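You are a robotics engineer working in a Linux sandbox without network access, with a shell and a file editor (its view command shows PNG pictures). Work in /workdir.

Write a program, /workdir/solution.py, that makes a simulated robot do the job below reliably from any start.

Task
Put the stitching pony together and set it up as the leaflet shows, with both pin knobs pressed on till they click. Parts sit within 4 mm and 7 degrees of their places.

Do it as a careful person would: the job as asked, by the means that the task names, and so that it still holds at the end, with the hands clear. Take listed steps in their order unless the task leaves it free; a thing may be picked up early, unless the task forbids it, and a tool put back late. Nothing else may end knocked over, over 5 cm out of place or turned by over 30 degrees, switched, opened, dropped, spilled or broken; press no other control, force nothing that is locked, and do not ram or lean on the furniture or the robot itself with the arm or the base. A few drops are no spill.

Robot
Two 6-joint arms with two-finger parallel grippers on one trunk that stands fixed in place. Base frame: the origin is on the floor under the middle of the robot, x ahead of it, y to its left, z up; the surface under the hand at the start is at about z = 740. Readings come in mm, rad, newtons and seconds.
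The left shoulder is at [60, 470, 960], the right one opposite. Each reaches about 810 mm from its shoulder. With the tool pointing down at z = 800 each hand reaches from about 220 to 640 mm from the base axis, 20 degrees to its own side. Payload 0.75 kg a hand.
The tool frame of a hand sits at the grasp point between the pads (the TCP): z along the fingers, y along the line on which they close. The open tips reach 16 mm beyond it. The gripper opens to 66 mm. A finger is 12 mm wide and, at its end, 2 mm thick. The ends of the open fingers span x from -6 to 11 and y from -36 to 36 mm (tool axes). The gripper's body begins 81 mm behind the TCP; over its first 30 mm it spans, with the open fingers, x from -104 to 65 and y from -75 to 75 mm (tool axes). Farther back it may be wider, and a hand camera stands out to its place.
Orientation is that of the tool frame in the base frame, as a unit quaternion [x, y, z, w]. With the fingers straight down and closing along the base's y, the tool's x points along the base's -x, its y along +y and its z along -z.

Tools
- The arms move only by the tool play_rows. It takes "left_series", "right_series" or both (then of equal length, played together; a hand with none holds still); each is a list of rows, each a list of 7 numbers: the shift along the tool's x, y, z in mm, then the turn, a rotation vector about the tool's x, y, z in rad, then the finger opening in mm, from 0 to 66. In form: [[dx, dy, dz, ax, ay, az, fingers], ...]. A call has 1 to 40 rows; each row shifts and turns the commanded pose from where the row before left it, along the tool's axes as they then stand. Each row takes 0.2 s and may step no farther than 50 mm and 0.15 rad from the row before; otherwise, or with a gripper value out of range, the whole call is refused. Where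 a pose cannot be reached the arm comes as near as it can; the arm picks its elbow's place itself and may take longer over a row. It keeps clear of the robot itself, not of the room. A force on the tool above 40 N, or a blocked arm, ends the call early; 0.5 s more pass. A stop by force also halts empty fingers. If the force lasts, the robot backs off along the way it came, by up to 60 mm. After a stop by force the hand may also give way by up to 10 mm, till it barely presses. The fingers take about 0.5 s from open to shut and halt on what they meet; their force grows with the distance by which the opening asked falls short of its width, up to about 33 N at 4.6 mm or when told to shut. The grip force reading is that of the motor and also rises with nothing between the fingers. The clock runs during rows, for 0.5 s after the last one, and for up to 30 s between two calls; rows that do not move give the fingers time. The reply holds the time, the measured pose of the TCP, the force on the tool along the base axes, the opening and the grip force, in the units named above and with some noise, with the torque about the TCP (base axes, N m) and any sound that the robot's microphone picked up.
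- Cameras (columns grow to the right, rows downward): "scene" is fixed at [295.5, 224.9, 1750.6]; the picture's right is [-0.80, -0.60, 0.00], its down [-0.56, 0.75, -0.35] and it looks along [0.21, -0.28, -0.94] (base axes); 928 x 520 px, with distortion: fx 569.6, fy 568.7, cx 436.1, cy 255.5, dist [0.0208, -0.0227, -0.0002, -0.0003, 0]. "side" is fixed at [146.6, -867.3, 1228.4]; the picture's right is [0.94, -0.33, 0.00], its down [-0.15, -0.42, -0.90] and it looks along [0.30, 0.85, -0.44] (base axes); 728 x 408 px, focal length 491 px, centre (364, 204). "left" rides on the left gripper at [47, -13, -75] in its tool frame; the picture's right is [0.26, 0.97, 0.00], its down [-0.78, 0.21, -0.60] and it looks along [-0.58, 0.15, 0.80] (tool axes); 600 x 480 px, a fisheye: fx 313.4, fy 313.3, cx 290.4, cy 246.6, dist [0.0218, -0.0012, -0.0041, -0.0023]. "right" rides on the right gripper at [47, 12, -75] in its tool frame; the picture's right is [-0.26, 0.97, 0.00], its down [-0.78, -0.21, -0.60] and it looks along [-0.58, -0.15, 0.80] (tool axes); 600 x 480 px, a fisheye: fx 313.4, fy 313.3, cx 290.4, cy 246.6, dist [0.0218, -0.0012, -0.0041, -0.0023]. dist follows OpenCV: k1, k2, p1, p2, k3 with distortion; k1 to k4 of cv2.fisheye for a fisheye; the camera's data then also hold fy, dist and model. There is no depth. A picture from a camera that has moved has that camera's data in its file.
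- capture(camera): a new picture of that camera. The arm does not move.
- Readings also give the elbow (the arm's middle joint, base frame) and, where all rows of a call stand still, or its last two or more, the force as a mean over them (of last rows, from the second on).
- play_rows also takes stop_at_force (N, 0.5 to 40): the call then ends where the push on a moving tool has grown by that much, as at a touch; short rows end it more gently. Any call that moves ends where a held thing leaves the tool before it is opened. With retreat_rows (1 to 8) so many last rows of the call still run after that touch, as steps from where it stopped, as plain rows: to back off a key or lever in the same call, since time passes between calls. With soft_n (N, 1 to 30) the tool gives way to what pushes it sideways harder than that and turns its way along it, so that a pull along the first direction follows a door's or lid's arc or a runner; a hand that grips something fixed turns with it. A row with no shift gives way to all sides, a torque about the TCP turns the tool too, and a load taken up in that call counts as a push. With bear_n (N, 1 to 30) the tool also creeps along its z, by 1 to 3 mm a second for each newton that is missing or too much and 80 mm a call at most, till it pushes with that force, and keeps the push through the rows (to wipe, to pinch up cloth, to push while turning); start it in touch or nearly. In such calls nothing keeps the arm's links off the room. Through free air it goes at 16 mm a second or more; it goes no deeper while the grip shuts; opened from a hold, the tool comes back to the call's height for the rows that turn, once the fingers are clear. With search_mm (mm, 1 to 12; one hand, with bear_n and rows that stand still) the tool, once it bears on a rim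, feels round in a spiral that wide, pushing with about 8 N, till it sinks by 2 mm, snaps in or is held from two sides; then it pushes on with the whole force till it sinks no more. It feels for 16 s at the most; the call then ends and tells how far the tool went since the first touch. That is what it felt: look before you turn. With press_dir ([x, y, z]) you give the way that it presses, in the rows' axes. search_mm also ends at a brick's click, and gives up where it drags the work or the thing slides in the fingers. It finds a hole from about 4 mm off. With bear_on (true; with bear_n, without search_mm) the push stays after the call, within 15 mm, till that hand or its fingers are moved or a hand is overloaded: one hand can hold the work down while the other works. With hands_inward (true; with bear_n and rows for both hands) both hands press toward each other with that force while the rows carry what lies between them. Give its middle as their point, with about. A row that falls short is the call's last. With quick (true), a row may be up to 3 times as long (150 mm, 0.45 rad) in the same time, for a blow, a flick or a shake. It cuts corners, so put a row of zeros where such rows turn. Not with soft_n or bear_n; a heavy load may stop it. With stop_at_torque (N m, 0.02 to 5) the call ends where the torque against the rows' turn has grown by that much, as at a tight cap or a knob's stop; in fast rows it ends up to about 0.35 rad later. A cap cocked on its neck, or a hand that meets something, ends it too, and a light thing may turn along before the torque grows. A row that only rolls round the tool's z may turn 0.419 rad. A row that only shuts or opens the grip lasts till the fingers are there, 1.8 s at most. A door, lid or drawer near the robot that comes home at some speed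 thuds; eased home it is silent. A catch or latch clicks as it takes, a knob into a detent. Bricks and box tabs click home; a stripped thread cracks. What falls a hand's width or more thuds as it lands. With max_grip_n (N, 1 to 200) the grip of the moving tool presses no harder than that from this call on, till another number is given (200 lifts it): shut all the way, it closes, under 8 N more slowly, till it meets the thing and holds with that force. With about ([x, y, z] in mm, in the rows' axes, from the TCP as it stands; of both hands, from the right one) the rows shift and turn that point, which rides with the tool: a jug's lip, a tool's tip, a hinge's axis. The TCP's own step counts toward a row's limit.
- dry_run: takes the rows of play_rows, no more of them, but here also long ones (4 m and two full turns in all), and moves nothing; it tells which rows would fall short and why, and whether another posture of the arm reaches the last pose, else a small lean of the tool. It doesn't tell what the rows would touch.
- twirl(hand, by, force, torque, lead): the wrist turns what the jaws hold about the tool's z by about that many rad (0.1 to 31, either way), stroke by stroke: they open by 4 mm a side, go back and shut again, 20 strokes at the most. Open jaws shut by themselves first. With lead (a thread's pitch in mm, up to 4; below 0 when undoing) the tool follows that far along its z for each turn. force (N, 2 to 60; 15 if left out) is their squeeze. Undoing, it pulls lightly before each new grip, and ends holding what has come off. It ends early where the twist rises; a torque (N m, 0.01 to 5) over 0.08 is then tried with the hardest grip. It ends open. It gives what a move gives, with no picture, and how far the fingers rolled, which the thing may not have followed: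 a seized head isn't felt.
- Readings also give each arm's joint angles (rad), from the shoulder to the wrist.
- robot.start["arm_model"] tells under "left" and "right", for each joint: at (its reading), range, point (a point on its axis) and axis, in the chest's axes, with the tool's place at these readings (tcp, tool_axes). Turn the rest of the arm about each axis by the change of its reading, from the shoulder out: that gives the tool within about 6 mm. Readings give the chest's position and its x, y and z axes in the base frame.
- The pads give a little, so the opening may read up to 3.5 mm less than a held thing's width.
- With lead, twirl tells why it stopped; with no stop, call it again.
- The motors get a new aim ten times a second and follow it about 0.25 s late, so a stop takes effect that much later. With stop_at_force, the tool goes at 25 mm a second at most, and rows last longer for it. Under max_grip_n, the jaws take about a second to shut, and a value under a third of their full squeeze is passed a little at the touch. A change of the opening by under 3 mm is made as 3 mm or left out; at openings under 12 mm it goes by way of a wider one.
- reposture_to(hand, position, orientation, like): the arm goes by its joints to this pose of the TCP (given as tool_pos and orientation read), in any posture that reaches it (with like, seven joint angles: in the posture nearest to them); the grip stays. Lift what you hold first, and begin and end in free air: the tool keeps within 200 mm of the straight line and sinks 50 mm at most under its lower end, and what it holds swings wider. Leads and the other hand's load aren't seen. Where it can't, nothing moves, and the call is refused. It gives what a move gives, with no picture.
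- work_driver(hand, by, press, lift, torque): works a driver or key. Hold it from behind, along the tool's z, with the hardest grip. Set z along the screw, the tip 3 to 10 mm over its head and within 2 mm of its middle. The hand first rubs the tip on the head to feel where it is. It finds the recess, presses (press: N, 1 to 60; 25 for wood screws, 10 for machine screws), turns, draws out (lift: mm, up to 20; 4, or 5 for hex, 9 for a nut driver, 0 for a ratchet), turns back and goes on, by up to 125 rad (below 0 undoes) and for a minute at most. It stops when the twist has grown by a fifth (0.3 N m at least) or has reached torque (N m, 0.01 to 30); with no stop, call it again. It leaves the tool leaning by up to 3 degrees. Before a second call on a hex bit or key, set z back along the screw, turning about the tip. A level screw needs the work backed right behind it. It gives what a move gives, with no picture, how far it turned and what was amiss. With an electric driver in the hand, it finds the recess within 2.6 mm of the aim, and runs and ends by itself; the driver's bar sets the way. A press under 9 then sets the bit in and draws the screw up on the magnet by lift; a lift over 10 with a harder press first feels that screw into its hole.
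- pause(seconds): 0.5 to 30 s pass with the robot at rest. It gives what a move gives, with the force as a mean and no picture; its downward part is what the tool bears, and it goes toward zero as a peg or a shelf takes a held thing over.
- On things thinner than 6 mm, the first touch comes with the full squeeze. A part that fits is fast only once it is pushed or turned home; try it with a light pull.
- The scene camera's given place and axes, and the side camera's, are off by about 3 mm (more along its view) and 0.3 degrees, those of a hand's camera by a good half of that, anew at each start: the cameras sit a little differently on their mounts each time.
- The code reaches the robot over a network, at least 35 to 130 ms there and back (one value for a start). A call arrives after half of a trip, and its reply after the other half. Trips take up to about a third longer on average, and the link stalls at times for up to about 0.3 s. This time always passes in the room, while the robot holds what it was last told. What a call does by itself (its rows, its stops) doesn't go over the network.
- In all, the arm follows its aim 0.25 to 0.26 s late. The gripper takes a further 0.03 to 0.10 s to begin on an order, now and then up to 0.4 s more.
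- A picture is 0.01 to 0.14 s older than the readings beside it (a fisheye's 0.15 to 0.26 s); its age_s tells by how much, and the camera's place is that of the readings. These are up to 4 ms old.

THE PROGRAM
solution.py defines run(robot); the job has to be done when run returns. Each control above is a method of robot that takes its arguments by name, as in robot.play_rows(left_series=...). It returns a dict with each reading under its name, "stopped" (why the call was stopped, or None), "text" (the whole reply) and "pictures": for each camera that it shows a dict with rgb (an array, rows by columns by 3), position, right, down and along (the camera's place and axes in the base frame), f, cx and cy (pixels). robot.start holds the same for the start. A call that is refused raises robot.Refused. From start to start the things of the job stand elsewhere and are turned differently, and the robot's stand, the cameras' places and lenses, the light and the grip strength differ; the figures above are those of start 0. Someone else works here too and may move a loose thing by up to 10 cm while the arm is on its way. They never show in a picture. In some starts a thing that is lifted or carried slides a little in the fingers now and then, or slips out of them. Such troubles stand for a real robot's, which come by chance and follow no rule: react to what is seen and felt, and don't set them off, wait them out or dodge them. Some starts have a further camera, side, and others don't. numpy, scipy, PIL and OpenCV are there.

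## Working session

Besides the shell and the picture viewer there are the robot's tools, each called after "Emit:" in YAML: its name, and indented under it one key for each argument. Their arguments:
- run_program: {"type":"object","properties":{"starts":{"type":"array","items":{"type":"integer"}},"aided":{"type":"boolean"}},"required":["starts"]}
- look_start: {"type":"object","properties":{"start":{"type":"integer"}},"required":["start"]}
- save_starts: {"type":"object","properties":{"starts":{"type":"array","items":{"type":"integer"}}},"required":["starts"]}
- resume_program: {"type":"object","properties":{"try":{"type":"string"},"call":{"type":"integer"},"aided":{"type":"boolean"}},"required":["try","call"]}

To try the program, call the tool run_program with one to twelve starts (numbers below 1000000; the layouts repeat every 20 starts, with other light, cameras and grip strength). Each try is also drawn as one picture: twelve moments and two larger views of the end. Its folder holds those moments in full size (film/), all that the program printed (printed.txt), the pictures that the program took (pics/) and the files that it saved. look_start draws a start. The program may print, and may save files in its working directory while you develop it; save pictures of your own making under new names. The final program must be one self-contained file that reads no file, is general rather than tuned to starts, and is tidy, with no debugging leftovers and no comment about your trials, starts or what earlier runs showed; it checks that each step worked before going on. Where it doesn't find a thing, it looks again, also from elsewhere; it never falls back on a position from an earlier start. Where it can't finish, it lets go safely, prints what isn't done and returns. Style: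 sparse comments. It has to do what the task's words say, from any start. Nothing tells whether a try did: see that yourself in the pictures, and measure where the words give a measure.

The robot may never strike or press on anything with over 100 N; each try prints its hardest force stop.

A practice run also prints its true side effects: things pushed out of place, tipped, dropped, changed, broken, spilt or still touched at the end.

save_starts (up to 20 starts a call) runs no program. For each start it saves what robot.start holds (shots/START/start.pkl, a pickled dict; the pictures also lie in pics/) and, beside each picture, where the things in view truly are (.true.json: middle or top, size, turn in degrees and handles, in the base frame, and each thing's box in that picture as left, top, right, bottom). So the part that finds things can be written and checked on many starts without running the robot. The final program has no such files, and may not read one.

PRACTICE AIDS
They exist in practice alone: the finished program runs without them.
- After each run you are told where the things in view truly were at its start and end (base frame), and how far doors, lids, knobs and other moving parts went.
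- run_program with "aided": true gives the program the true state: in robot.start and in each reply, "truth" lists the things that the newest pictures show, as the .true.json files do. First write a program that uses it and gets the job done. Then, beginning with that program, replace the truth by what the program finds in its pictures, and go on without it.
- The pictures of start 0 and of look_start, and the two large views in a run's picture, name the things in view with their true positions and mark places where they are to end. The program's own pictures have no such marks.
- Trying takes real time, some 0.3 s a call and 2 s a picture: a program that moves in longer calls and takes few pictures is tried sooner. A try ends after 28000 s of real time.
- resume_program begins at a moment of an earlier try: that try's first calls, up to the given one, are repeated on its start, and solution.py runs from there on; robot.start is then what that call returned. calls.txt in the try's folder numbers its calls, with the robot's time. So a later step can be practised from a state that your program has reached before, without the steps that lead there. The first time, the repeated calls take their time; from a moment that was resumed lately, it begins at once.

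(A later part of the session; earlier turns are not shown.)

```bash
cd /workdir; cat src/a_geom.py src/b_parts.py src/c_robot.py
```

```text
"""Assembles the stitching pony: model-based tracking of all parts, regrasp planning, compliant insertion."""
import functools
import itertools
import re

import cv2
import numpy as np
from scipy.sparse.csgraph import dijkstra
from scipy.spatial import ConvexHull, KDTree
from scipy.spatial.transform import Rotation

DEG = np.pi / 180
HANDS = ('left', 'right')
TABLE = 740.0
EX, EY, EZ = np.eye(3)


# ---------------------------------------------------------------- poses

def norm(v, axis=-1):
    return np.linalg.norm(v, axis=axis)


def unit(v):
    v = np.asarray(v, float)
    return v / (np.linalg.norm(v, axis=-1, keepdims=True) + 1e-12)


def skew(v):
    return np.array([[0, -v[2], v[1]], [v[2], 0, -v[0]], [-v[1], v[0], 0]], float)


def rot(v):
    return cv2.Rodrigues(np.asarray(v, float))[0]


def rotvec(R):
    return Rotation.from_matrix(R[:3, :3]).as_rotvec()


def angle(R):
    return np.arccos(np.clip((np.trace(R[:3, :3]) - 1) / 2, -1, 1))


def rx(a):
    return rot(EX * a)


def ry(a):
    c, s = np.cos(a), np.sin(a)
    return np.array([[c, 0, s], [0, 1, 0], [-s, 0, c]])


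def rz(a):
    c, s = np.cos(a), np.sin(a)
    return np.array([[c, -s, 0], [s, c, 0], [0, 0, 1]])


def turn_onto(a, b):
    """The smallest rotation that takes direction a to direction b."""
    a, b = unit(a), unit(b)
    c = np.cross(a, b)
    if norm(c) < 1e-9:
        return np.eye(3) if a @ b > 0 else rot(unit(np.cross(a, [.3, .5, .8])) * np.pi)
    return rot(unit(c) * np.arctan2(norm(c), a @ b))


def pose(p=(0, 0, 0), R=None):
    T = np.eye(4)
    T[:3, 3] = p
    if R is not None:
        T[:3, :3] = R
    return T


def inv(T):
    return pose(-T[:3, :3].T @ T[:3, 3], T[:3, :3].T)


def apply(T, P):
    return np.asarray(P, float) @ T[:3, :3].T + T[:3, 3]


def shifted(T, d):
    return pose(T[:3, 3] + d, T[:3, :3])


def nudge(T, d):
    """T moved by the shift d[:3] and the turn d[3:], both in its own axes."""
    return T @ pose(d[:3], rot(d[3:]))


def between(A, B):
    D = inv(A) @ B
    return np.r_[D[:3, 3], rotvec(D)]


def blend(A, B, t):
    return nudge(A, between(A, B) * t)


def adjoint(T):
    """Takes a small motion of frame T, in its own axes, to the same motion of the parent frame."""
    A = np.zeros((6, 6))
    A[:3, :3] = A[3:, 3:] = T[:3, :3]
    A[:3, 3:] = skew(T[:3, 3]) @ T[:3, :3]
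    return A


# ---------------------------------------------------------------- solids

class Piece:
    """A convex solid; without a material it is cut out of the others."""

    def __init__(self, verts, mat=None):
        self.verts, self.mat = np.array(verts, float), mat
        planes = []
        self.hull = ConvexHull(self.verts)
        for e in self.hull.equations:
            if not any(np.abs(e - q).max() < 1e-5 for q in planes):
                planes.append(e)
        self.planes = np.array(planes)
        on = np.abs(self.verts @ self.planes[:, :3].T + self.planes[:, 3]) < 1e-4
        shared = on.astype(int) @ on.T
        self.edges = [(i, j, *np.flatnonzero(on[i] & on[j])[:2]) for i, j in zip(*np.nonzero(np.triu(shared, 1) >= 2))]


def span(r):
    return (-r / 2, r / 2) if np.isscalar(r) else r


def box(x, y, z, mat=None):
    return Piece(list(itertools.product(span(x), span(y), span(z))), mat)


def stack(levels, mat=None, axis=2):
    """The hull of rectangles (height, extent, extent) set along an axis."""
    verts = [(a, b, h) for h, u, v in levels for a in span(u) for b in span(v)]
    return Piece(np.roll(verts, axis - 2, axis=1), mat)


def lathe(profile, mat=None, at=(0, 0), sides=28):
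    t = np.arange(sides) * 2 * np.pi / sides
    k = 2 / (1 + np.cos(np.pi / sides))
    return Piece([(at[0] + k * r * np.cos(a), at[1] + k * r * np.sin(a), z) for z, r in profile for a in t], mat)


def cylinder(r, z0, z1, mat=None, at=(0, 0)):
    return lathe([(z0, r), (z1, r)], mat, at)


class Shape:
    """Convex pieces less cut-outs, with points sampled along the edges that result."""

    def __init__(self, *pieces, step=1.5):
        self.pieces = pieces
        self.planes = np.vstack([p.planes for p in pieces])
        self.first = np.cumsum([0] + [len(p.planes) for p in pieces[:-1]])
        self.solid = np.array([p.mat is not None for p in pieces])
        self.mats = np.array([-1 if p.mat is None else p.mat for p in pieces])
        self.verts = np.vstack([p.verts for p in pieces if p.mat is not None])
        self.lo, self.hi = self.verts.min(0), self.verts.max(0)
        self.middle = (self.lo + self.hi) / 2
        self.radius = norm(self.verts - self.middle).max()
        self.hull = self.verts[ConvexHull(self.verts).vertices]
        self._sample_edges(step)
        self._sample_faces()

    def _sample_faces(self, count=1500):
        corners = np.vstack([p.verts[p.hull.simplices] for p in self.pieces])
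        normals = np.vstack([p.hull.equations[:, :3] * (-1 if p.mat is None else 1) for p in self.pieces])
        area = np.cumsum(norm(np.cross(corners[:, 1] - corners[:, 0], corners[:, 2] - corners[:, 0]))) / 2
        u = np.arange(count)[:, None] * [.8191725, .6710436, .5497005] % 1 + 1e-6
        k, r = np.searchsorted(area, u[:, 0] * area[-1] * .99999), np.sqrt(u[:, 1])
        P = (corners[k] * np.c_[1 - r, r * (1 - u[:, 2]), r * u[:, 2]][:, :, None]).sum(1)
        keep = (self.distance(P + .1 * normals[k]) > 0) & (self.distance(P - .1 * normals[k]) < 0)
        self.face, self.face_normal, self.area = P[keep], normals[k][keep], area[-1] * keep.mean()
        depth = self._depths(self.face - .1 * self.face_normal)
        self.face_mat = self.mats[np.where(self.solid, depth, np.inf).argmin(1)]
        self.centre = self.face.mean(0)

    def _sample_edges(self, step):
        rows = []
        for k, p in enumerate(self.pieces):
            sign = 1 if self.solid[k] else -1
            for e, (i, j, f, g) in enumerate(p.edges):
                a, b = p.verts[i], p.verts[j]
                n = max(1, int(norm(b - a) / step))
                for m in range(n):
                    t = (m + .5) / n
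                    rows.append([*(a + t * (b - a)), *unit(b - a), *(sign * p.planes[f, :3]), *(sign * p.planes[g, :3]),
                                 norm(b - a) / n, k, e, t])
        rows = np.array(rows)
        P, tangent, n1, n2 = np.split(rows[:, :12], 4, axis=1)
        around = (np.arange(24) + .37) * np.pi / 12
        ring = n1[:, None] * np.cos(around)[:, None] + np.cross(tangent, n1)[:, None] * np.sin(around)[:, None]
        inside = self.distance((P[:, None] + .05 * ring).reshape(-1, 3)).reshape(len(P), 24) < 0
        count = inside.sum(1)
        smooth = (n1 * n2).sum(1) > np.cos(20 * DEG)
        keep = (count > 0) & (count < 24) & (smooth | (count != 12))
        keep[keep] = np.isin(np.arange(keep.sum()), np.unique(P[keep].round(2), axis=0, return_index=True)[1])
        self.points, self.tangent, self.n1, self.n2 = P[keep], tangent[keep], n1[keep], n2[keep]
        self.origin, self.gap = rows[keep, 13:], rows[keep, 12]
        self.smooth = (smooth & (np.abs(count - 12) <= 2))[keep]
        self.outward = -unit((ring * inside[:, :, None]).sum(1))[keep]
        self.crease = np.abs(count[keep] - 12) * 15
        self.sharpness = np.cos(count[keep] * np.pi / 24)
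        self.hollow = count[keep] > 13
        self.rank = (np.arange(keep.sum()) * .6180339887) % 1
        skin = self.points[~self.hollow]
        self.skin = np.vstack([self.hull, skin[np.unique((skin / 3.5).round(), axis=0, return_index=True)[1]]])

    def _depths(self, P):
        return np.maximum.reduceat(P @ self.planes[:, :3].T + self.planes[:, 3], self.first, axis=1)

    def distance(self, P):
        """Signed distance of points from the solid; a lower bound near its edges."""
        d = self._depths(P)
        out = d[:, self.solid].min(1)
        return out if self.solid.all() else np.maximum(out, -d[:, ~self.solid].min(1) + 1e-3)

    def rests(self):
        """The poses, on a floor at height 0, in which it stays."""
        hull, found = ConvexHull(self.hull), []
        for e in hull.equations:
            if not any(T[2, :3] @ e[:3] < -.999 for T in found):
                T = pose((0, 0, -e[3]), turn_onto(e[:3], -EZ))
                foot, centre = apply(T, self.hull), apply(T, self.centre)
                foot = cv2.convexHull(np.float32(foot[foot[:, 2] < .02, :2]))
                if cv2.pointPolygonTest(foot, (float(centre[0]), float(centre[1])), True) > .03 * centre[2]:
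                    found.append(shifted(T, -centre * [1, 1, 0]))
        return found

    def cast(self, origin, dirs):
        """Range and material of the first hit along each ray; inf and -1 for a miss."""
        slope = (dirs @ self.planes[:, :3].T).astype(np.float32)
        slope[np.abs(slope) < 1e-7] = 1e-7
        t = -(self.planes[:, :3] @ origin + self.planes[:, 3]).astype(np.float32) / slope
        enter = np.maximum(np.maximum.reduceat(np.where(slope < 0, t, -1e6), self.first, axis=1), 0)
        leave = np.minimum.reduceat(np.where(slope > 0, t, 1e6), self.first, axis=1)
        hit = enter < leave
        if self.solid.all():
            depth = np.where(hit, enter, np.inf)
            k = depth.argmin(1)
            depth = depth.min(1)
            return depth, np.where(np.isfinite(depth), self.mats[k], -1)
        depth = np.where(hit, np.where(self.solid, enter, leave), np.inf)
        probe = depth[:, :, None] + .03
        within = (enter[:, None] < probe) & (probe < leave[:, None])
        depth[~within[:, :, self.solid].any(2) | within[:, :, ~self.solid].any(2)] = np.inf
        k, rays = depth.argmin(1), np.arange(len(dirs))
        mat = self.mats[(within[rays, k] & self.solid).argmax(1)]
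        depth = depth[rays, k]
        return depth, np.where(np.isfinite(depth), mat, -1)


def cast(bodies, origin, dirs):
    """Range, body number and material that rays meet first among (shape, pose) pairs."""
    depth, who, mat = np.full(len(dirs), np.inf), np.full(len(dirs), -1), np.full(len(dirs), -1)
    for k, (shape, T) in enumerate(bodies):
        to = apply(T, shape.middle) - origin
        reach = to @ to - shape.radius ** 2
        rays = np.flatnonzero(dirs @ to > np.sqrt(reach)) if reach > 0 else np.arange(len(dirs))
        if len(rays):
            d, m = shape.cast(apply(inv(T), origin), dirs[rays] @ T[:3, :3])
            nearer = d < depth[rays]
            rays = rays[nearer]
            depth[rays], who[rays], mat[rays] = d[nearer], k, m[nearer]
    return depth, who, mat


# ---------------------------------------------------------------- lenses

class Lens:
    def __init__(self, picture):
        self.f = np.array([picture['f'], picture.get('fy', picture['f'])], float)
        self.c = np.array([picture['cx'], picture['cy']], float)
        self.k = np.r_[np.array(picture.get('dist', ()), float), np.zeros(5)][:5]
        self.fisheye = picture.get('model') == 'fisheye'
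        self.size = np.array(picture['rgb'].shape[1::-1])
        u, v = np.arange(self.size[0]), np.arange(self.size[1])[:, None]
        self.field = (u > 1) & (u < self.size[0] - 2) & (v > 1) & (v < self.size[1] - 2)
        if self.fisheye:
            self.field &= np.hypot(u - self.c[0], v - self.c[1]) < self.f[0]

    def project(self, P):
        k, x, y, z = self.k.tolist(), P[..., 0], P[..., 1], P[..., 2]
        if self.fisheye:
            r = np.sqrt(x * x + y * y) + 1e-6
            a = np.minimum(np.arctan2(r, z), 1.45)
            s = a * a
            g = a * (1 + s * (k[0] + s * (k[1] + s * (k[2] + s * k[3])))) / r
            x, y = x * g, y * g
        else:
            x, y = x / np.maximum(z, 1.), y / np.maximum(z, 1.)
            s = np.minimum(x * x + y * y, 1.5)
            g = 1 + s * (k[0] + s * (k[1] + s * k[4])) + 2 * (k[2] * y + k[3] * x)
            x, y = x * g + k[3] * s, y * g + k[2] * s
        return np.stack([x * float(self.f[0]) + float(self.c[0]), y * float(self.f[1]) + float(self.c[1])], -1)

    def rays(self, pixels):
        k, m = self.k, (np.asarray(pixels, float).reshape(-1, 2) - self.c) / self.f
        if self.fisheye:
            r = a = np.minimum(norm(m), 1.35) + 1e-9
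            for _ in range(4):
                s = a * a
                a = r / (1 + s * (k[0] + s * (k[1] + s * (k[2] + s * k[3]))))
            return np.c_[unit(m) * np.sin(a)[:, None], np.cos(a)]
        P = np.c_[m, np.ones(len(m))]
        for _ in range(4):
            P[:, :2] += m - (self.project(P) - self.c) / self.f
        return unit(P)

    def sees(self, pixels, margin=3):
        ok = ((pixels >= margin) & (pixels < self.size - 1 - margin)).all(-1)
        return ok & (norm((pixels - self.c) / self.f) < 1.0) if self.fisheye else ok


def camera_pose(picture):
    u, _, vt = np.linalg.svd(np.array([picture['right'], picture['down'], picture['along']], float).T)
    return pose(picture['position'], u @ vt)
# ---------------------------------------------------------------- the kit

WALNUT, BEECH, RED, BLACK, STEEL, CREAM, BLUE, GOLD, ORANGE, YELLOW, GREEN, BENCH = range(12)

# Clouds of (r, b, g) = log of (red/green, blue/green, green) against the bench: mean, spread, slopes r:g, b:g, b:r.
COLOURS = {
    WALNUT: [((.32, -.23, -1.14), (.07, .04, .24), (-.01, .00, -.88)),
             ((.27, -.15, -.53), (.04, .03, .13), (-.10, -.01, -.84))],
    BEECH: [((.27, -.37, -.50), (.05, .05, .25), (-.05, -.02, -1.11)),
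            ((.22, -.30, .07), (.03, .04, .10), (-.07, .02, -.68)),
            ((.12, -.26, .09), (.07, .04, .09), (-.02, .00, -.31))],
    RED: [((.79, -.12, -1.48), (.12, .04, .19), (-.07, .03, -.23)),
          ((.77, -.08, -.80), (.09, .03, .12), (-.41, .01, -.27))],
    BLACK: [((.05, -.03, -1.44), (.04, .04, .22), (-.07, .02, -.35)),
            ((.02, .01, -.80), (.03, .03, .23), (-.05, .02, -.37))],
    CREAM: [((.00, -.04, .31), (.05, .04, .10), (.10, -.19, -.83))],
    BLUE: [((-.22, .34, -1.15), (.08, .04, .15), (.03, -.09, -.68))],
    GOLD: [((.27, -.91, -.63), (.03, .16, .14), (.06, -.09, -4.04))],
    ORANGE: [((.62, -.48, -.84), (.07, .06, .18), (.10, -.07, -1.58)),
             ((.49, -.38, -.24), (.10, .09, .13), (-.41, .19, -.77))],
    YELLOW: [((.19, -.64, -.41), (.03, .06, .21), (-.03, -.14, -1.25)),
             ((.06, -.45, .25), (.08, .07, .10), (.00, -.16, -1.40))],
    GREEN: [((-.19, -.19, -.73), (.06, .06, .28), (.07, .06, .49)),
            ((-.21, -.16, -.19), (.04, .03, .09), (.01, .00, .33))],
    BENCH: [((.01, -.01, -.48), (.06, .04, .23), (.06, -.06, -.88)),
            ((.00, .00, -.04), (.02, .02, .11), (.01, -.02, -.19))],
}


def about(middle, width):
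    return middle - width / 2, middle + width / 2


def grid(x, y, z):
    return np.array(list(itertools.product(np.atleast_1d(x), np.atleast_1d(y), np.atleast_1d(z))), float)


class Kind:
    """A sort of thing: its shape, the half turns that leave it the same, and pinches as (axis, width, middles)."""

    def __init__(self, name, shape, halves=(), pinches=(), turned=False, leans=False):
        self.name, self.shape, self.pinches, self.turned, self.leans = name, shape, pinches, turned, leans
        self.fixture = not pinches
        turns = [np.eye(3)] + [rot(axis * np.pi) for axis in halves]
        self.alike = np.array([self.about_middle(R) for R in turns])
        if turned:
            self.alike = np.array([S @ pose(R=rz(a)) for S in self.alike for a in np.arange(24) * np.pi / 12])
        self.mats = np.unique(shape.face_mat)
        self.rests = []
        for T in [pose(-shape.centre * [1, 1, 0])] + shape.rests():
            if all((S[:3, :3] @ T[2, :3]) @ U[2, :3] < .985 for U in self.rests for S in self.alike):
                self.rests.append(T)

    def about_middle(self, R):
        return pose(self.shape.middle - R @ self.shape.middle, R)

    def apart(self, A, B):
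        """Distance and angle between two poses, allowing for the symmetries."""
        D = inv(A) @ B @ self.alike
        cosine = D[:, 2, 2] if self.turned else (np.trace(D[:, :3, :3], axis1=1, axis2=2) - 1) / 2
        return norm(apply(A, self.shape.middle) - apply(B, self.shape.middle)), np.arccos(np.clip(cosine.max(), -1, 1))


def jaw_section(*corners):
    return Piece([(x, y, z) for x, z in corners for y in span(43.8)], BEECH)


def bar_handle():
    outline = [(31.5, 16.8)] + [(75.5 + 12 * np.sin(a), 4.8 + 12 * np.cos(a)) for a in np.linspace(0, np.pi / 2, 6)]
    return Piece([(x, side * y, z) for x, y in outline for side in (1, -1) for z in (.1, 13.9)], BEECH)


def reel(name, thread):
    shape = Shape(cylinder(19, 0, 3, CREAM), cylinder(17.8, 3, 46, thread), cylinder(19, 46, 49, CREAM),
                  cylinder(5.5, 0, 49))
    return Kind(name, shape, [EX], [(EY, 37, grid(0, 0, (24.5, 33)))], turned=True)


BASE = Kind('base', Shape(
    box(320, 110, (1.5, 23.8), WALNUT), box(91.4, 71.7, (23.8, 41.6), WALNUT), box(15.5, 31.5, (28.5, 41.6)),
    *[box(about(x, 17.5), 45.5, (13.5, 41.6)) for x in (-24, 24)],
    *[cylinder(7.6, 7.5, 23.8, at=(-128, y)) for y in (-28, 28)],
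    cylinder(9.7, 7.5, 23.8, at=(126, 27)), box(about(126, 35.7), about(-26, 23.7), (16.6, 23.8))))
BASE_BY_MORTISES = Kind('base', BASE.shape, [], [(EX, 30.5, grid(0, (-10, 0, 10), (33, 37)))])
SPACER = Kind('spacer', Shape(
    box(31, 43.8, (12, 81.8), WALNUT), box(13.6, 29.7, (.2, 12), WALNUT), box(31, 22, about(48, 16.1))),
    [EZ], [(EY, 43.8, grid((-7, 0, 7), 0, (30, 48, 68))), (EX, 31, grid(0, (-10, 0, 10), (26, 69)))], leans=True)
JAW = Kind('jaw', Shape(
    jaw_section((-8, .6), (8, .6), (8, 112), (-8, 112)), jaw_section((8, 112), (-8, 112), (9, 142), (19.7, 142)),
    jaw_section((9, 142), (19.7, 142), (9, 167.3), (19.7, 167.3)), box(16, 21.9, about(64, 16))),
    [], [(EY, 43.8, np.vstack([grid(0, 0, (20, 45, 65, 85, 105)), [(7, 0, 127), (14.3, 0, 150)]])),
         (EX, 16, grid(0, (-12, 0, 12), (20, 42, 86, 102))), (EX, 10.7, grid(14.3, (-12, 0, 12), 155))], leans=True)
COVER = Kind('cover', Shape(box(18, 50.5, (0, 22.6), RED), box(12.6, 45.6, (0, 19.3))),
             [EZ], [(EY, 50.5, np.vstack([grid(0, 0, 12), grid((-4, 0, 4), 0, 17)])), (EX, 18, grid(0, (-14, 0, 14), (12, 18)))])
BAR = Kind('draw bar', Shape(
    bar_handle(), stack([(-87.5, 13.7, about(7, 8.4)), (-80.9, 19.8, (0, 14)), (31.5, 19.8, (0, 14))], BEECH, axis=0),
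    box((-63.8, -44.3), 9, (0, 14))),
    [EX], [(EY, 33.6, grid((42, 56, 70), 0, 7)), (EY, 19.8, grid((-25, 0, 20), 0, 7)),
           (EZ, 13.8, grid((45, 72), (-8, 0, 8), 7))])
WASHER = Kind('washer', Shape(box(11.8, 39.6, (0, 33.6), BLACK), box(11.8, 22.4, about(16.8, 16.3))),
              [EX, EY, EZ], [(EY, 39.6, grid((-2, 0), 0, (16.8, 24))), (EX, 11.8, grid(0, (-10, 0, 10), 29)),
                             (EZ, 33.6, grid(0, (0, 10), 16.8))])
WEDGE = Kind('wedge', Shape(box(16.8, 19.6, (30.2, 55.6), WALNUT), stack([(0, 9, 8), (30.2, 17.2, 8)], WALNUT)),
             [EZ], [(EY, 19.6, grid(0, 0, (41, 47))), (EX, 16.8, grid(0, 0, (41, 47)))])
PIN = Kind('reel pin', Shape(cylinder(7, 0, 16, STEEL), lathe([(16, 4.95), (75.8, 4.95), (77.3, 3.45)], STEEL)),
           [], [(EY, 9.9, grid(0, 0, (36, 50, 64)))], turned=True)
BLUE_REEL, GOLD_REEL = reel('blue reel', BLUE), reel('gold reel', GOLD)
KNOB = Kind('knob', Shape(lathe([(0, 10.45), (12.7, 10.45), (16.4, 8.3), (18, 2)], BLACK), cylinder(5.2, 0, 11)),
            [], [(EY, 20.9, grid(0, 0, (8, 11)))], turned=True)
NEEDLE_CASE = Kind('needle case', Shape(lathe([(0, 8.9), (59.8, 8.9), (62, 7.5)], ORANGE)),
                   [], [(EY, 17.8, grid(0, 0, (34, 48)))], turned=True)
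WAX = Kind('beeswax', Shape(box(33.5, 21.5, (0, 23.4), YELLOW)),
           [EX, EY, EZ], [(EY, 21.5, grid(0, 0, (12, 17))), (EX, 33.5, grid(0, 0, (12, 17))),
                          (EZ, 23.4, grid(0, (0, 5), 11.7))])
RACK = Kind('rack', Shape(box(230, 71.7, (0, 24), GREEN),
                          *[box(about(x, w), 18.3, (7, 24)) for x, w in ((78, 46.3), (0, 46.3), (-78, 32.3))]))
TRAY = Kind('pin tray', Shape(box(190, 52, (0, 24), GREEN), box(about(72, 15.3), 9.7, (7, 24)),
                              *[cylinder(r, 7, 24, at=(x, 0)) for x, r in ((-72, 8), (-26, 8), (22, 10))]))
TRAY_PINS = (pose((-72, 0, 7)), pose((-26, 0, 7)))
UNKNOWN = Shape(cylinder(90, 0, 120, BLACK), step=8)
LEAFLET = Kind('leaflet', Shape(stack([(3, (0, 4), 420), (263, (147, 151), 420)], CREAM), step=4))


class Seat:
    """Where a part goes in its holder; it comes in over the travel against out, and is guided by its host."""

    def __init__(self, holder, kind, T, travel, host=None, out=EZ, force=9., straddle=0., shorts=()):
        self.holder, self.kind, self.T, self.travel, self.host, self.out = holder, kind, T, travel, host, unit(out)
        self.force, self.straddle, self.shorts, self.upright = force, straddle, shorts, self.out[2] > .9
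        self.thing, self.clicked, self.troubles, self.mends = None, kind is not KNOB, 0, 0

    @property
    def outward(self):
        return self.holder.pose[:3, :3] @ self.out

    @property
    def guide(self):
        return self.host.thing if self.host and self.host.thing else self.holder

    def place(self, s=0.):
        """The part's pose in the room when it still has s to go."""
        T = shifted(self.T, self.out * s)
        return self.guide.pose @ (T if self.guide is self.holder else inv(self.host.T) @ T)

    def gauge(self, T):
        """How far a part at T has to go, how far it is off to the side, and by what angle."""
        d = apply(T, self.kind.shape.middle) - apply(self.place(), self.kind.shape.middle)
        return d @ self.outward, norm(np.cross(d, self.outward)), self.kind.apart(self.place(), T)[1]


def leaflet_steps(base):
    seat = functools.partial(Seat, base)
    jaws = [seat(JAW, pose((-24, 0, 13.6)), 28), seat(JAW, pose((24, 0, 13.6), rz(np.pi)), 28)]
    bar = seat(BAR, pose((.8, 0, 70)), 119, out=EX, force=3, shorts=(20, 45, 70))
    pins = [seat(PIN, pose((-128, y, 8)), 16) for y in (28, -28)]
    return [[seat(SPACER, pose((0, 0, 29.6)), 12)], jaws,
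            [seat(COVER, jaw.T @ pose((14.4, 0, 148.2)), 20, jaw) for jaw in jaws], [bar],
            [seat(WASHER, pose((-38.2, 0, 60.2)), 55, bar, -EX, 6, 31, (15, 30))],
            [seat(WEDGE, pose((-54, 0, 53.6)), 30, bar, (-.05, 0, 1), 27)], pins,
            [seat(kind, pin.T @ pose(EZ * 16.3), 61, pin, straddle=22) for kind, pin in zip((BLUE_REEL, GOLD_REEL), pins)],
            [seat(KNOB, pin.T @ pose(EZ * 67.6), 10, pin) for pin in pins],
            [seat(NEEDLE_CASE, pose((126, 27, 7.5)), 16.5), seat(WAX, pose((126, -26, 16.6)), 7.5)]]


def rack_seats(rack):
    return [Seat(rack, JAW, pose((x, 0, 6.4), rz(a * DEG)), 17) for x in (0, 78) for a in (90, -90)]
# ---------------------------------------------------------------- the robot's build

UPPER_ARM = np.array([59.55, 0, 300])
FOREARM, HAND_LENGTH = 300., 199.7
JOINT_LOW = np.array([-2.6, -1.7, .42, -2.95, .22, -2.95])
JOINT_HIGH = np.array([2.6, 1.225, 2.9, 2.95, 2.05, 2.95])
OPEN = 66.
TIP, PAD = np.array([3.8, 0, 16.1]), np.array([3., 0, 9])
HAND_BALLS = np.array([(0, 0, -48, 76), (-4, 0, -104, 88), (-100, 0, -113, 37)], float)
COMPLIANCE = np.array([2.9, 2.9, 2.4, 9, 9, 9]) * 1e-6


def spin(axis, a):
    R = np.zeros(np.shape(a) + (3, 3))
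    i, j = (axis + 1) % 3, (axis + 2) % 3
    R[..., axis, axis], R[..., i, i], R[..., j, j] = 1, np.cos(a), np.cos(a)
    R[..., j, i], R[..., i, j] = np.sin(a), -np.sin(a)
    return R


def poses(p, R):
    T = np.zeros(np.shape(R)[:-2] + (4, 4))
    T[..., :3, :3], T[..., :3, 3], T[..., 3, 3] = R, p, 1
    return T


def links(q):
    """Poses of upper arm, forearm and tool as seen from the shoulder, for any number of postures."""
    a = np.moveaxis(np.asarray(q, float), -1, 0)
    upper = spin(2, a[0]) @ spin(1, a[1])
    fore = upper @ spin(1, a[2])
    tool = fore @ spin(2, a[3]) @ spin(1, a[4]) @ spin(2, a[5])
    elbow = upper @ UPPER_ARM
    return poses(0, upper), poses(elbow, fore), poses(elbow + fore[..., 2] * FOREARM + tool[..., 2] * HAND_LENGTH, tool)


def posture(T):
    """Joint angles for tool poses seen from the shoulder; out of reach, the elbow comes out straight."""
    x, y, z = np.moveaxis(T[..., :3, 3] - T[..., :3, 2] * HAND_LENGTH, -1, 0)
    upper, lean, r = norm(UPPER_ARM), np.arctan2(UPPER_ARM[0], UPPER_ARM[2]), np.hypot(x, y)
    bend = np.arccos(np.clip((r * r + z * z - upper ** 2 - FOREARM ** 2) / (2 * upper * FOREARM), -1, 1))
    yaw = np.arctan2(y, x)
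    lift = np.arctan2(r, z) - np.arctan2(FOREARM * np.sin(bend), upper + FOREARM * np.cos(bend)) - lean
    M = spin(1, -(lift + bend + lean)) @ spin(2, -yaw) @ T[..., :3, :3]
    return np.stack([yaw, lift, bend + lean, np.arctan2(M[..., 1, 2], M[..., 0, 2]),
                     np.arccos(np.clip(M[..., 2, 2], -1, 1)), np.arctan2(M[..., 2, 1], -M[..., 2, 0])], -1)


def slack(q):
    return np.minimum(q - JOINT_LOW, JOINT_HIGH - q).min(-1)


def overreach(origin, T):
    """How far the wrist would have to go beyond its reach for the tool to stand at T."""
    wrist = T[..., :3, 3] - T[..., :3, 2] * HAND_LENGTH - origin
    elbow = spin(1, JOINT_HIGH[1]) @ UPPER_ARM
    return np.hypot(np.maximum(norm(wrist[..., :2]) - elbow[0], 0), wrist[..., 2] - elbow[2]) - FOREARM


def tool_jacobian(q):
    """Small motion of the tool, in its own axes, for each joint."""
    upper, fore, tool = links(q)
    wrist = apply(tool, -EZ * HAND_LENGTH)
    axes = np.array([EZ, upper[:3, 1], upper[:3, 1], fore[:3, 2], fore[:3, :3] @ rz(q[3])[:, 1], tool[:3, 2]])
    arms = tool[:3, 3] - np.array([np.zeros(3), np.zeros(3), fore[:3, 3], wrist, wrist, wrist])
    return np.hstack([np.cross(axes, arms) @ tool[:3, :3], axes @ tool[:3, :3]]).T


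def trunk_gap(origin, q):
    """How far the hand is from where the robot holds it off its own trunk."""
    tool = links(q)[2]
    P = HAND_BALLS[:, :3] @ tool[..., :3, :3].swapaxes(-1, -2) + tool[..., None, :3, 3] + origin
    ledge = norm(np.maximum(P[..., ::2] - (159, 824), 0)) - HAND_BALLS[:, 3]
    post = np.hypot(norm(P[..., 1, :2] - origin[:2]), np.maximum(P[..., 1, 2] - 834, 0)) - 194
    return np.minimum(ledge.min(-1), post)


def camera_mount(hand):
    side = 1 if hand == 'left' else -1
    along = unit([-.577, side * .1527, .8024])
    down = unit(np.cross(along, [side * .256, .9667, 0]))
    return pose((47.15, -side * 12.45, -75.4), np.c_[np.cross(down, along), down, along])


def finger(side, extra=0.):
    """One finger, grown by extra, with its pad's plane at y = 0."""
    def across(a, b):
        return side * (a - extra), side * (b + extra)
    blade = stack([(16.1 + extra, (-1.3 - extra, 9 + extra), across(.05, .55)),
                   (-46, (-23 - extra, 20.9 + extra), across(5.9, 29.6))], BLACK)
    return Shape(blade, box((-24 - extra, 27.7 + extra), across(6, 27), (-83, -44 + extra), BLACK))


FINGERS = {side: finger(side) for side in (1, -1)}
FINGER_SHADOWS = {side: finger(side, 2.) for side in (1, -1)}
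PALM = Shape(box((-32, 22), 150, (-106, -81), BLACK), box((-36, 32), 76, (-225, -106), BLACK),
             box((-110, -32), 48, (-146, -98), BLACK), box((22, 65), 50, (-106, -76), BLACK), step=3)
UPPER_LINK = Shape(box((-38, 38), 80, (-60, 330), BLACK), box((0, 100), 90, (255, 340), BLACK), step=6)
FORE_LINK = Shape(box(70, 84, (-40, 325), BLACK), step=6)
PLATFORM = Shape(box((-100, 182), 1320, (740, 800), BLACK),
                 *[box(about(60, w), about(y, w), (790, top), BLACK) for y in (-470, 470) for w, top in ((170, 885), (100, 1000))],
                 step=12)
PARK = {'left': np.array([.3, -.6, 1.9, 0, 1.5, 0]), 'right': np.array([-.3, -.6, 1.9, 0, 1.5, 0])}
```

```bash
cd /workdir; cat src/d_view.py src/e_fit.py
```

```text
# ---------------------------------------------------------------- pictures

GAMMA = 2.
BINS = np.array([56, 56, 20])
FEATURE_LO = np.array([-.55, -1.5, -2.3])
FEATURE_HI = np.array([1.35, .95, .75])


def colour_features(rgb, grey):
    c = np.log(np.asarray(rgb, np.float32) / grey.astype(np.float32) + np.float32(.08)) - np.float32(np.log(1.08))
    return np.stack([c[..., 0] - c[..., 1], c[..., 2] - c[..., 1], c[..., 1]], -1)


def colour_table():
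    """The chance of each material for every bin of the colour features."""
    axes = [FEATURE_LO[i] + (np.arange(BINS[i]) + .5) * (FEATURE_HI[i] - FEATURE_LO[i]) / BINS[i] for i in range(3)]
    cells = grid(*axes)
    density = np.zeros((BENCH + 1, len(cells)))
    for mat, blobs in COLOURS.items():
        for mean, spread, slope in blobs:
            d = (cells - mean) @ np.array([[1, -slope[2], 0], [0, 1, 0], [-slope[0], -slope[1], 1]])
            density[mat] += (1 + ((d / spread) ** 2).sum(1) / 10) ** -6.5 / np.prod(spread) / len(blobs)
    return np.float32(density / (.5 * density + .5 * density.sum(0) + .5 * density[BENCH] * (density != density[BENCH]) + .15))


COLOUR_TABLE = colour_table()


class View:
    """One picture with its lens and, for each pixel, the chance of each material."""

    def __init__(self, name, picture, grey=None):
        self.name, self.lens, self.nominal = name, Lens(picture), camera_pose(picture)
        self.rgb = np.ascontiguousarray(picture['rgb'])
        self.image = cv2.GaussianBlur(self.rgb.astype(np.float32), (0, 0), .6)
        self.grey = self._bench_grey(grey)
        bins = (colour_features(self.image, self.grey) - FEATURE_LO) * (BINS / (FEATURE_HI - FEATURE_LO))
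        bins = np.clip(bins.astype(np.int32), 0, BINS - 1)
        self.bins = ((bins[..., 0] * BINS[1] + bins[..., 1]) * BINS[2] + bins[..., 2]).astype(np.uint16)

    def _bench_grey(self, usual):
        """The colour of the bench; from picture to picture, little but its brightness changes."""
        spots = grid(np.arange(270, 700, 9.), np.arange(-450, 240, 9.), TABLE)
        uv = self.lens.project(apply(inv(self.nominal), spots))
        uv = uv[self.lens.sees(uv)].astype(int)
        uv = uv[np.unique(uv // 6, axis=0, return_index=True)[1]]
        for c in (self.image[uv[:, 1], uv[:, 0]], self.image[::8, ::8].reshape(-1, 3)):
            c = c[(c.max(1) < 1.45 * c.min(1)) & (c.min(1) > 35)]
            if usual is not None:
                change = np.log(c / usual)
                c = c[(norm(change - change[:, 1:2]) < .08) & (np.abs(change[:, 1]) < .4)]
            if len(c) > 60:
                c = c[c[:, 1] > .62 * np.percentile(c[:, 1], 85)]
                tint = c / c[:, 1:2]
                return np.median(c[norm(tint - np.median(tint, 0)) <= np.median(norm(tint - np.median(tint, 0)))], 0)
            if usual is not None:
                return usual
        return np.full(3, 140.)

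    def chance(self, mat, uv=None):
        if uv is None:
            return COLOUR_TABLE[mat][self.bins]
        u = np.clip(np.rint(uv[..., 0]).astype(int), 0, self.lens.size[0] - 1)
        v = np.clip(np.rint(uv[..., 1]).astype(int), 0, self.lens.size[1] - 1)
        return COLOUR_TABLE[mat, self.bins[v, u]]

    def profiles(self, uv, normal, mat, reach, step):
        """Along each normal: the offsets (px), colours, strength of the edges, and how much of mat ends there."""
        s = np.arange(-np.ceil(reach), np.ceil(reach) + .1, step)
        line = (uv[:, None] + s[:, None] * normal[:, None]).astype(np.float32)
        side = (normal[:, None, ::-1] * [1, -1]).astype(np.float32)
        profile = sum(cv2.remap(self.image, line + k * side, None, cv2.INTER_LINEAR, borderMode=cv2.BORDER_REPLICATE)
                      for k in np.float32([-1, 0, 1])) / 3
        n = int(1 / step)
        rise = np.zeros(profile.shape[:2], np.float32)
        rise[:, n:-n] = norm(profile[:, 2 * n:] - profile[:, :-2 * n])
        strength = rise / (.25 * self.grey.mean() + .75 * cv2.blur(profile.mean(2), (4 * n + 1, 1)))
        strength[:, 1:-1] *= (rise[:, 1:-1] >= rise[:, :-2]) & (rise[:, 1:-1] > rise[:, 2:])
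        filled = cv2.blur(self.chance(np.maximum(mat, 0)[:, None], line), (3 * n | 1, 1))
        drop, k = np.zeros_like(filled), 3 * n // 2 + n
        drop[:, k:-k] = filled[:, :-2 * k] - filled[:, 2 * k:]
        return s, profile, np.minimum(strength, 1.), np.where(mat[:, None] < 0, np.float32(.6), np.clip(drop, 0, 1))

    def find_edges(self, uv, normal, mat, spread):
        """Offset (px) along each normal to the likeliest edge, and its strength; mat is what lies behind it or -1."""
        s, profile, strength, drop = self.profiles(uv, normal, mat, min(2.5 * spread.max() + 4, 14), .5)
        score = np.sqrt(strength) * (.25 + .75 * drop) * np.exp(-.5 * (s / spread[:, None]) ** 2)
        best, rows = np.clip(score.argmax(1), 1, len(s) - 2), np.arange(len(uv))
        near = np.clip(best[:, None] + np.arange(-4, 5), 0, len(s) - 1)
        light = np.diff(profile[rows[:, None], near] ** GAMMA, axis=1)
        change = np.maximum((light * light[:, 3:5].sum(1)[:, None]).sum(2), 0) ** 2 + 1e-9
        offset = s[best] + .5 * (change @ np.arange(-3.5, 4)) / change.sum(1)
        found = (np.abs(offset) < 2.5 * spread + 1) & (drop[rows, best] > .15)
        return offset, strength[rows, best] * found


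class Outline:
    """The edge points of one body that a camera can see."""

    def __init__(self, view, camera, bodies, k, spacing=3., blockers=()):
        shape, T = bodies[k]
        to_camera = inv(camera) @ T
        eye = inv(to_camera)[:3, 3]
        sight = shape.points - eye
        rng = norm(sight)
        sight /= rng[:, None]
        f1, f2 = (shape.n1 * sight).sum(1), (shape.n2 * sight).sum(1)
        across = np.cross(shape.tangent, sight)
        keep = np.where(shape.smooth, (f1 * f2 < 0) & ~shape.hollow,
                        (shape.outward * sight).sum(1) < (shape.sharpness + .1) * norm(across))
        keep &= shape.rank * spacing < shape.gap * norm(across) * view.lens.f[0] / rng
        i = np.flatnonzero(keep)
        P = apply(to_camera, shape.points[i])
        i = i[view.lens.sees(view.lens.project(P), 5) & (P[:, 2] > 10)]
        self.body, self.total = k, len(i)
        self.index, self.mat, self.crease, self.weight = i, np.zeros(0, int), np.zeros(0), np.zeros(0)
        self.points = self.tangent = np.zeros((0, 3))
        if not len(i):
            return
        across = unit(across[i] * np.where((across[i] * shape.outward[i]).sum(1) < 0, -1, 1)[:, None])
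        pixel = (rng[i] / view.lens.f[0])[:, None]
        spots = np.vstack([shape.points[i] + a * pixel * across for a in (0, -1.2, 2)])
        depth, who, mat = (a.reshape(3, -1) for a in cast(bodies, camera[:3, 3], unit(spots - eye) @ T[:3, :3].T))
        seen = (depth[0] > rng[i] - .8) & ~((who[1:] != k) & (depth[1:] < rng[i] - 3)).any(0) & (who[1] == k)
        self.total = int((seen | (who[1] != k) & (who[1] >= 0)).sum())
        if len(blockers):
            seen &= (cast(blockers, camera[:3, 3], sight[i] @ T[:3, :3].T)[0] > rng[i])
        pale = (mat[1] == CREAM) & (shape is not LEAFLET.shape)
        behind = np.where((mat[1] != mat[2]) & (mat[1] != STEEL) & ~pale, mat[1], -1)
        self.weight = np.where(pale & (mat[2] < 0) | (mat[1] == mat[2]), .4, 1)[seen]
        sharp = (who[2] != k) | (np.abs(np.minimum(depth[2], 1e4) - depth[1]) > 8 * pixel[:, 0]) | (mat[1] != mat[2])
        self.index, self.mat = i[seen], behind[seen]
        self.crease = np.where(sharp, 90, shape.crease[i])[seen]
        self.points = shape.points[self.index]
        self.tangent = np.cross(sight[i], across)[seen]

    def project(self, lens, to_camera):
        """Pixels, outward normals, and how each pixel moves along its normal with the point in the camera frame."""
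        P = apply(to_camera, self.points)
        uv = lens.project(P)
        J = np.stack([(lens.project(P + .05 * e) - uv) / .05 for e in np.eye(3)], -1)
        along = unit((J @ (self.tangent @ to_camera[:3, :3].T)[:, :, None])[..., 0])
        normal = along[:, ::-1] * [1, -1]
        return uv, normal, (normal[:, None] @ J)[:, 0]
# ---------------------------------------------------------------- fitting shapes to pictures

RNG = np.random.default_rng(1)


def spread_of(T, shift, turn, centre=np.zeros(3), axes=np.eye(3)):
    """Covariance, in T's own axes, of shifts and of turns about a point of it, both given along outer axes."""
    A = adjoint(pose(centre, T[:3, :3].T @ axes))
    return A @ np.diag(np.r_[np.broadcast_to(shift, 3), np.broadcast_to(turn, 3) * DEG] ** 2 + 1e-12) @ A.T


def silhouette(view, camera, shape, T, mask, value):
    for piece in shape.pieces:
        if piece.mat is not None:
            ends = piece.verts[np.array(piece.edges)[:, :2]]
            P = (ends[:, 0] + np.linspace(0, 1, 7)[:, None, None] * (ends[:, 1] - ends[:, 0])).reshape(-1, 3)
            P = apply(inv(camera) @ T, P)
            P = P[P[:, 2] > .25 * norm(P)]
            if len(P) > 2:
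                cv2.fillConvexPoly(mask, cv2.convexHull(np.int32(np.rint(view.lens.project(P)))), value)


class Evidence:
    """How well each pixel of a shot speaks for a kind, leaving out what other bodies account for."""

    # Weights against and for, over: bare table, backdrop, print, a body of another colour, one of the same colour.
    SAY = np.float32([[1, .3, .5, .25, .3], [1, .05, .3, 1, 0]])

    def __init__(self, shot, kind, others, blur=.8):
        self.shot, self.kind = shot, kind
        width, height = shot.lens.size
        taken = np.zeros((height, width), np.uint8)
        bodies = [(shape, T, 2 if shape is LEAFLET.shape else 4 if np.isin(shape.mats, kind.mats).any() else 3)
                  for shape, T in others + shot.blockers]
        for shape, T, value in sorted(bodies, key=lambda b: b[2]):
            silhouette(shot, shot.pose, shape, T, taken, value)
        taken = np.maximum(cv2.dilate(taken, np.ones((3, 3), np.uint8)), shot.backdrop())
        self.maps = np.zeros((len(kind.mats), height, width), np.float32)
        for i, mat in enumerate(kind.mats):
            E = 2 * shot.chance(mat) - 1
            E *= self.SAY[(E > 0) * 1, taken]
            self.maps[i] = cv2.GaussianBlur(E * shot.lens.field, (0, 0), blur)

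    def at(self, P, layer=0):
        uv = np.rint(self.shot.lens.project(P)).astype(np.int32)
        width, height = self.shot.lens.size
        return self.maps[layer, np.clip(uv[..., 1], 0, height - 1), np.clip(uv[..., 0], 0, width - 1)]

    def votes(self, spots):
        P = apply(inv(self.shot.pose), spots).astype(np.float32)
        return self.at(P, np.arange(len(self.maps))[:, None]).max(0)

    def _sample(self, Ts, count):
        """Evidence at points of the surface, and of a grown copy of it, each with the area that it shows."""
        shape = self.kind.shape
        X = (inv(self.shot.pose) @ Ts).astype(np.float32)
        turn, shift = X[:, :3, :3].transpose(0, 2, 1), X[:, None, :3, 3]
        face, normal = shape.face[:count], shape.face_normal[:count]
        layer = np.searchsorted(self.kind.mats, shape.face_mat[:count])
        grown = 1 + max(9, shape.radius / 4) / (shape.hi - shape.lo)
        P = np.float32(face) @ turn + shift
        area = np.maximum(-(P * (np.float32(normal) @ turn)).sum(-1) / norm(P), 0) * np.float32(shape.area / count)
        rim = np.float32(shape.middle + (face - shape.middle) * grown) @ turn + shift
        return self.at(P, layer), area, self.at(rim, layer), area * np.float32(grown.prod() * norm(normal / grown))

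    def score(self, Ts, count=150):
        """For many poses: the area (mm^2) that agrees in colour, less that of a rim around it."""
        inner, area, outer, grown = self._sample(Ts, count)
        return 1.6 * (inner * area).sum(1) - 1.35 * (outer * grown).sum(1) * area.sum(1) / grown.sum(1)

    def fill(self, T):
        inner, area, outer, grown = self._sample(T[None], 400)
        return np.array([(inner * area).sum(), (np.abs(inner) * area).sum(),
                         (outer * grown).sum() - (inner * area).sum(), grown.sum() - area.sum()])

    def worth(self, T):
        pixel = norm(apply(T, self.kind.shape.middle) - self.shot.pose[:3, 3]) / self.shot.lens.f[0]
        return self.fill(T)[0] / pixel ** .7


def scatter(Ts, cov, scale):
    values, vectors = np.linalg.eigh(cov)
    d = (RNG.normal(size=(len(Ts), 6)) * np.sqrt(np.maximum(values, 0))) @ vectors.T * scale
    return Ts @ poses(d[:, :3], Rotation.from_rotvec(d[:, 3:]).as_matrix())


def shake(Ts, middle, shift, turn, scale):
    """Random shifts and turns about the middle, along the room's axes."""
    R = Rotation.from_rotvec(RNG.normal(size=(len(Ts), 3)) * turn * scale).as_matrix() @ Ts[:, :3, :3]
    centre = Ts[:, :3, :3] @ middle + Ts[:, :3, 3] + RNG.normal(size=(len(Ts), 3)) * shift * scale
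    return poses(centre - R @ middle, R)


def climb(score, Ts, vary, rounds=10, brood=16):
    """Improves each pose by random trials of shrinking size; returns them best first."""
    Ts, best = Ts.copy(), score(Ts)
    for k in range(rounds):
        trials = vary(np.repeat(Ts, brood, 0), .12 ** (k / rounds) * RNG.uniform(.2, 1, (len(Ts) * brood, 1)))
        marks = score(trials).reshape(len(Ts), brood)
        better = marks.max(1) > best
        Ts[better] = trials.reshape(len(Ts), brood, 4, 4)[np.arange(len(Ts)), marks.argmax(1)][better]
        best = np.maximum(best, marks.max(1))
    order = np.argsort(-best)
    return Ts[order], best[order]


class Fit:
    """A shape drawn onto the edges in some shots, from a first guess, under a prior about T."""

    def __init__(self, shape, T, cov, shots, others, guess=None, reach=None):
        self.T = T if guess is None else guess
        stiffness = np.linalg.inv(cov)
        search = cov if reach is None else reach
        for _ in range(3):
            bodies = others + [(shape, self.T)]
            self.outlines = [(s, Outline(s, s.pose, bodies, len(others), 3.5, s.blockers)) for s in shots]
            moved = self._agree(stiffness, between(T, self.T), search)
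            if moved < 2:
                break
            search = search * .3
        for spread in (1.5, 1.1, .95):
            H, g = self._measure(spread)
            step = np.linalg.solve(H + stiffness, g - stiffness @ between(T, self.T))
            self.T, self.H, self.g = nudge(self.T, step), H, g - H @ step
        self.share = self.hits / max(self.points, 1)
        self.whole = self.points / max(sum(o.total for _, o in self.outlines), 1)

    def _lines(self):
        for shot, outline in self.outlines:
            if len(outline.index) >= 4:
                X = inv(shot.pose) @ self.T
                uv, normal, G = outline.project(shot.lens, X)
                G = G @ X[:3, :3]
                yield shot, outline, uv, normal, np.c_[G, np.cross(outline.points, G)]

    def _agree(self, stiffness, strayed, search):
        """From many starts at once, slides the outline to where most of it lies on edges; gives the move (px)."""
        lines = list(self._lines())
        if not lines:
            return 0.
        J = np.vstack([line[-1] for line in lines])
        haze = min(np.percentile(((J @ search) * J).sum(1), 80) ** .5, 14)
        if haze < .8:
            return 0.
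        marks, starts = [], int(20 + 10 * haze)
        for shot, outline, uv, normal, _ in lines:
            s, _, strength, drop = shot.profiles(uv, normal, outline.mat, 3 * haze + 5, 1.)
            marks.append(np.minimum(strength / .25, 1) * (strength > .08) * (.1 + drop) * (outline.crease >= 40)[:, None])
        marks, rows = np.vstack(marks).astype(np.float32), np.arange(len(J))
        squares, trust = (J[:, :, None] * J[:, None]).reshape(-1, 36), min(1, 60 / len(J))
        d = RNG.multivariate_normal(np.zeros(6), search, starts, check_valid='ignore') * np.linspace(0, 1.6, starts)[:, None]
        for width in np.repeat(np.geomspace(max(haze / 2.5, 1), .9, 4), 2):
            bell = np.exp(-.5 * ((s[:, None] - s) / width) ** 2).astype(np.float32)
            mass, moment = marks @ bell, (marks * s.astype(np.float32)) @ bell
            at = np.clip(np.rint(d @ J.T - s[0]).astype(int), 0, len(s) - 1)
            weight = np.minimum(mass[rows, at], 1)
            target = moment[rows, at] / (mass[rows, at] + 1e-9)
            gain = 3 * trust / width ** 2
            d = np.linalg.solve(gain * (weight @ squares).reshape(-1, 6, 6) + stiffness,
                                (gain * (weight * target) @ J - stiffness @ strayed)[:, :, None])[..., 0]
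        best = d[np.argmax(trust * weight.sum(1) - .4 * (((d + strayed) @ stiffness) * (d + strayed)).sum(1))]
        self.T = nudge(self.T, best)
        return np.percentile(np.abs(J @ best), 90)

    def _measure(self, spread):
        H, g = np.zeros((6, 6)), np.zeros(6)
        self.points = self.hits = self.inner_hits = 0
        for shot, outline, uv, normal, J in self._lines():
            play = np.maximum(.5 * norm(J[:, :3]), 1)
            offset, strength = shot.find_edges(uv, normal, outline.mat, spread * play)
            rim, good = outline.crease >= 90, (strength > .08) & (outline.crease >= 40)
            weight = good * np.minimum(strength / .3, 1) ** 2 / (1 + (offset / (.8 * spread * play)) ** 2) ** 2 / .4 / play ** 2
            near = good * np.minimum(strength / .2, outline.weight) * np.exp(-.5 * (offset / play) ** 2)
            self.points, self.hits = self.points + outline.weight[rim].sum(), self.hits + near[rim].sum()
            self.inner_hits += near[~rim].sum()
            # Blur and shadow move all rims in or out alike, and no model is exact: both cap what one shot can tell.
            J = np.c_[J, rim]
            h, b = J.T @ (J * weight[:, None]), J.T @ (weight * offset)
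            h[6, 6] += 1 / .35 ** 2
            h, b = h[:6, :6] - np.outer(h[:6, 6], h[6, :6]) / h[6, 6], b[:6] - h[:6, 6] * b[6] / h[6, 6]
            X, centre = inv(shot.pose) @ self.T, outline.points.mean(0)
            P = apply(X, outline.points)
            pixel, size = norm(P).mean() / shot.lens.f[0], norm(outline.points - centre).mean() + 1
            across = np.hypot(.12, .25 * pixel)
            floor = spread_of(X, [across, across, 2.5 * across], np.hypot(.05, across / size / DEG), centre,
                              turn_onto(EZ, P.mean(0)))
            damp = np.linalg.inv(np.eye(6) + h @ floor)
            H, g = H + damp @ h, g + damp @ b
        return (H + H.T) / 2, g
```

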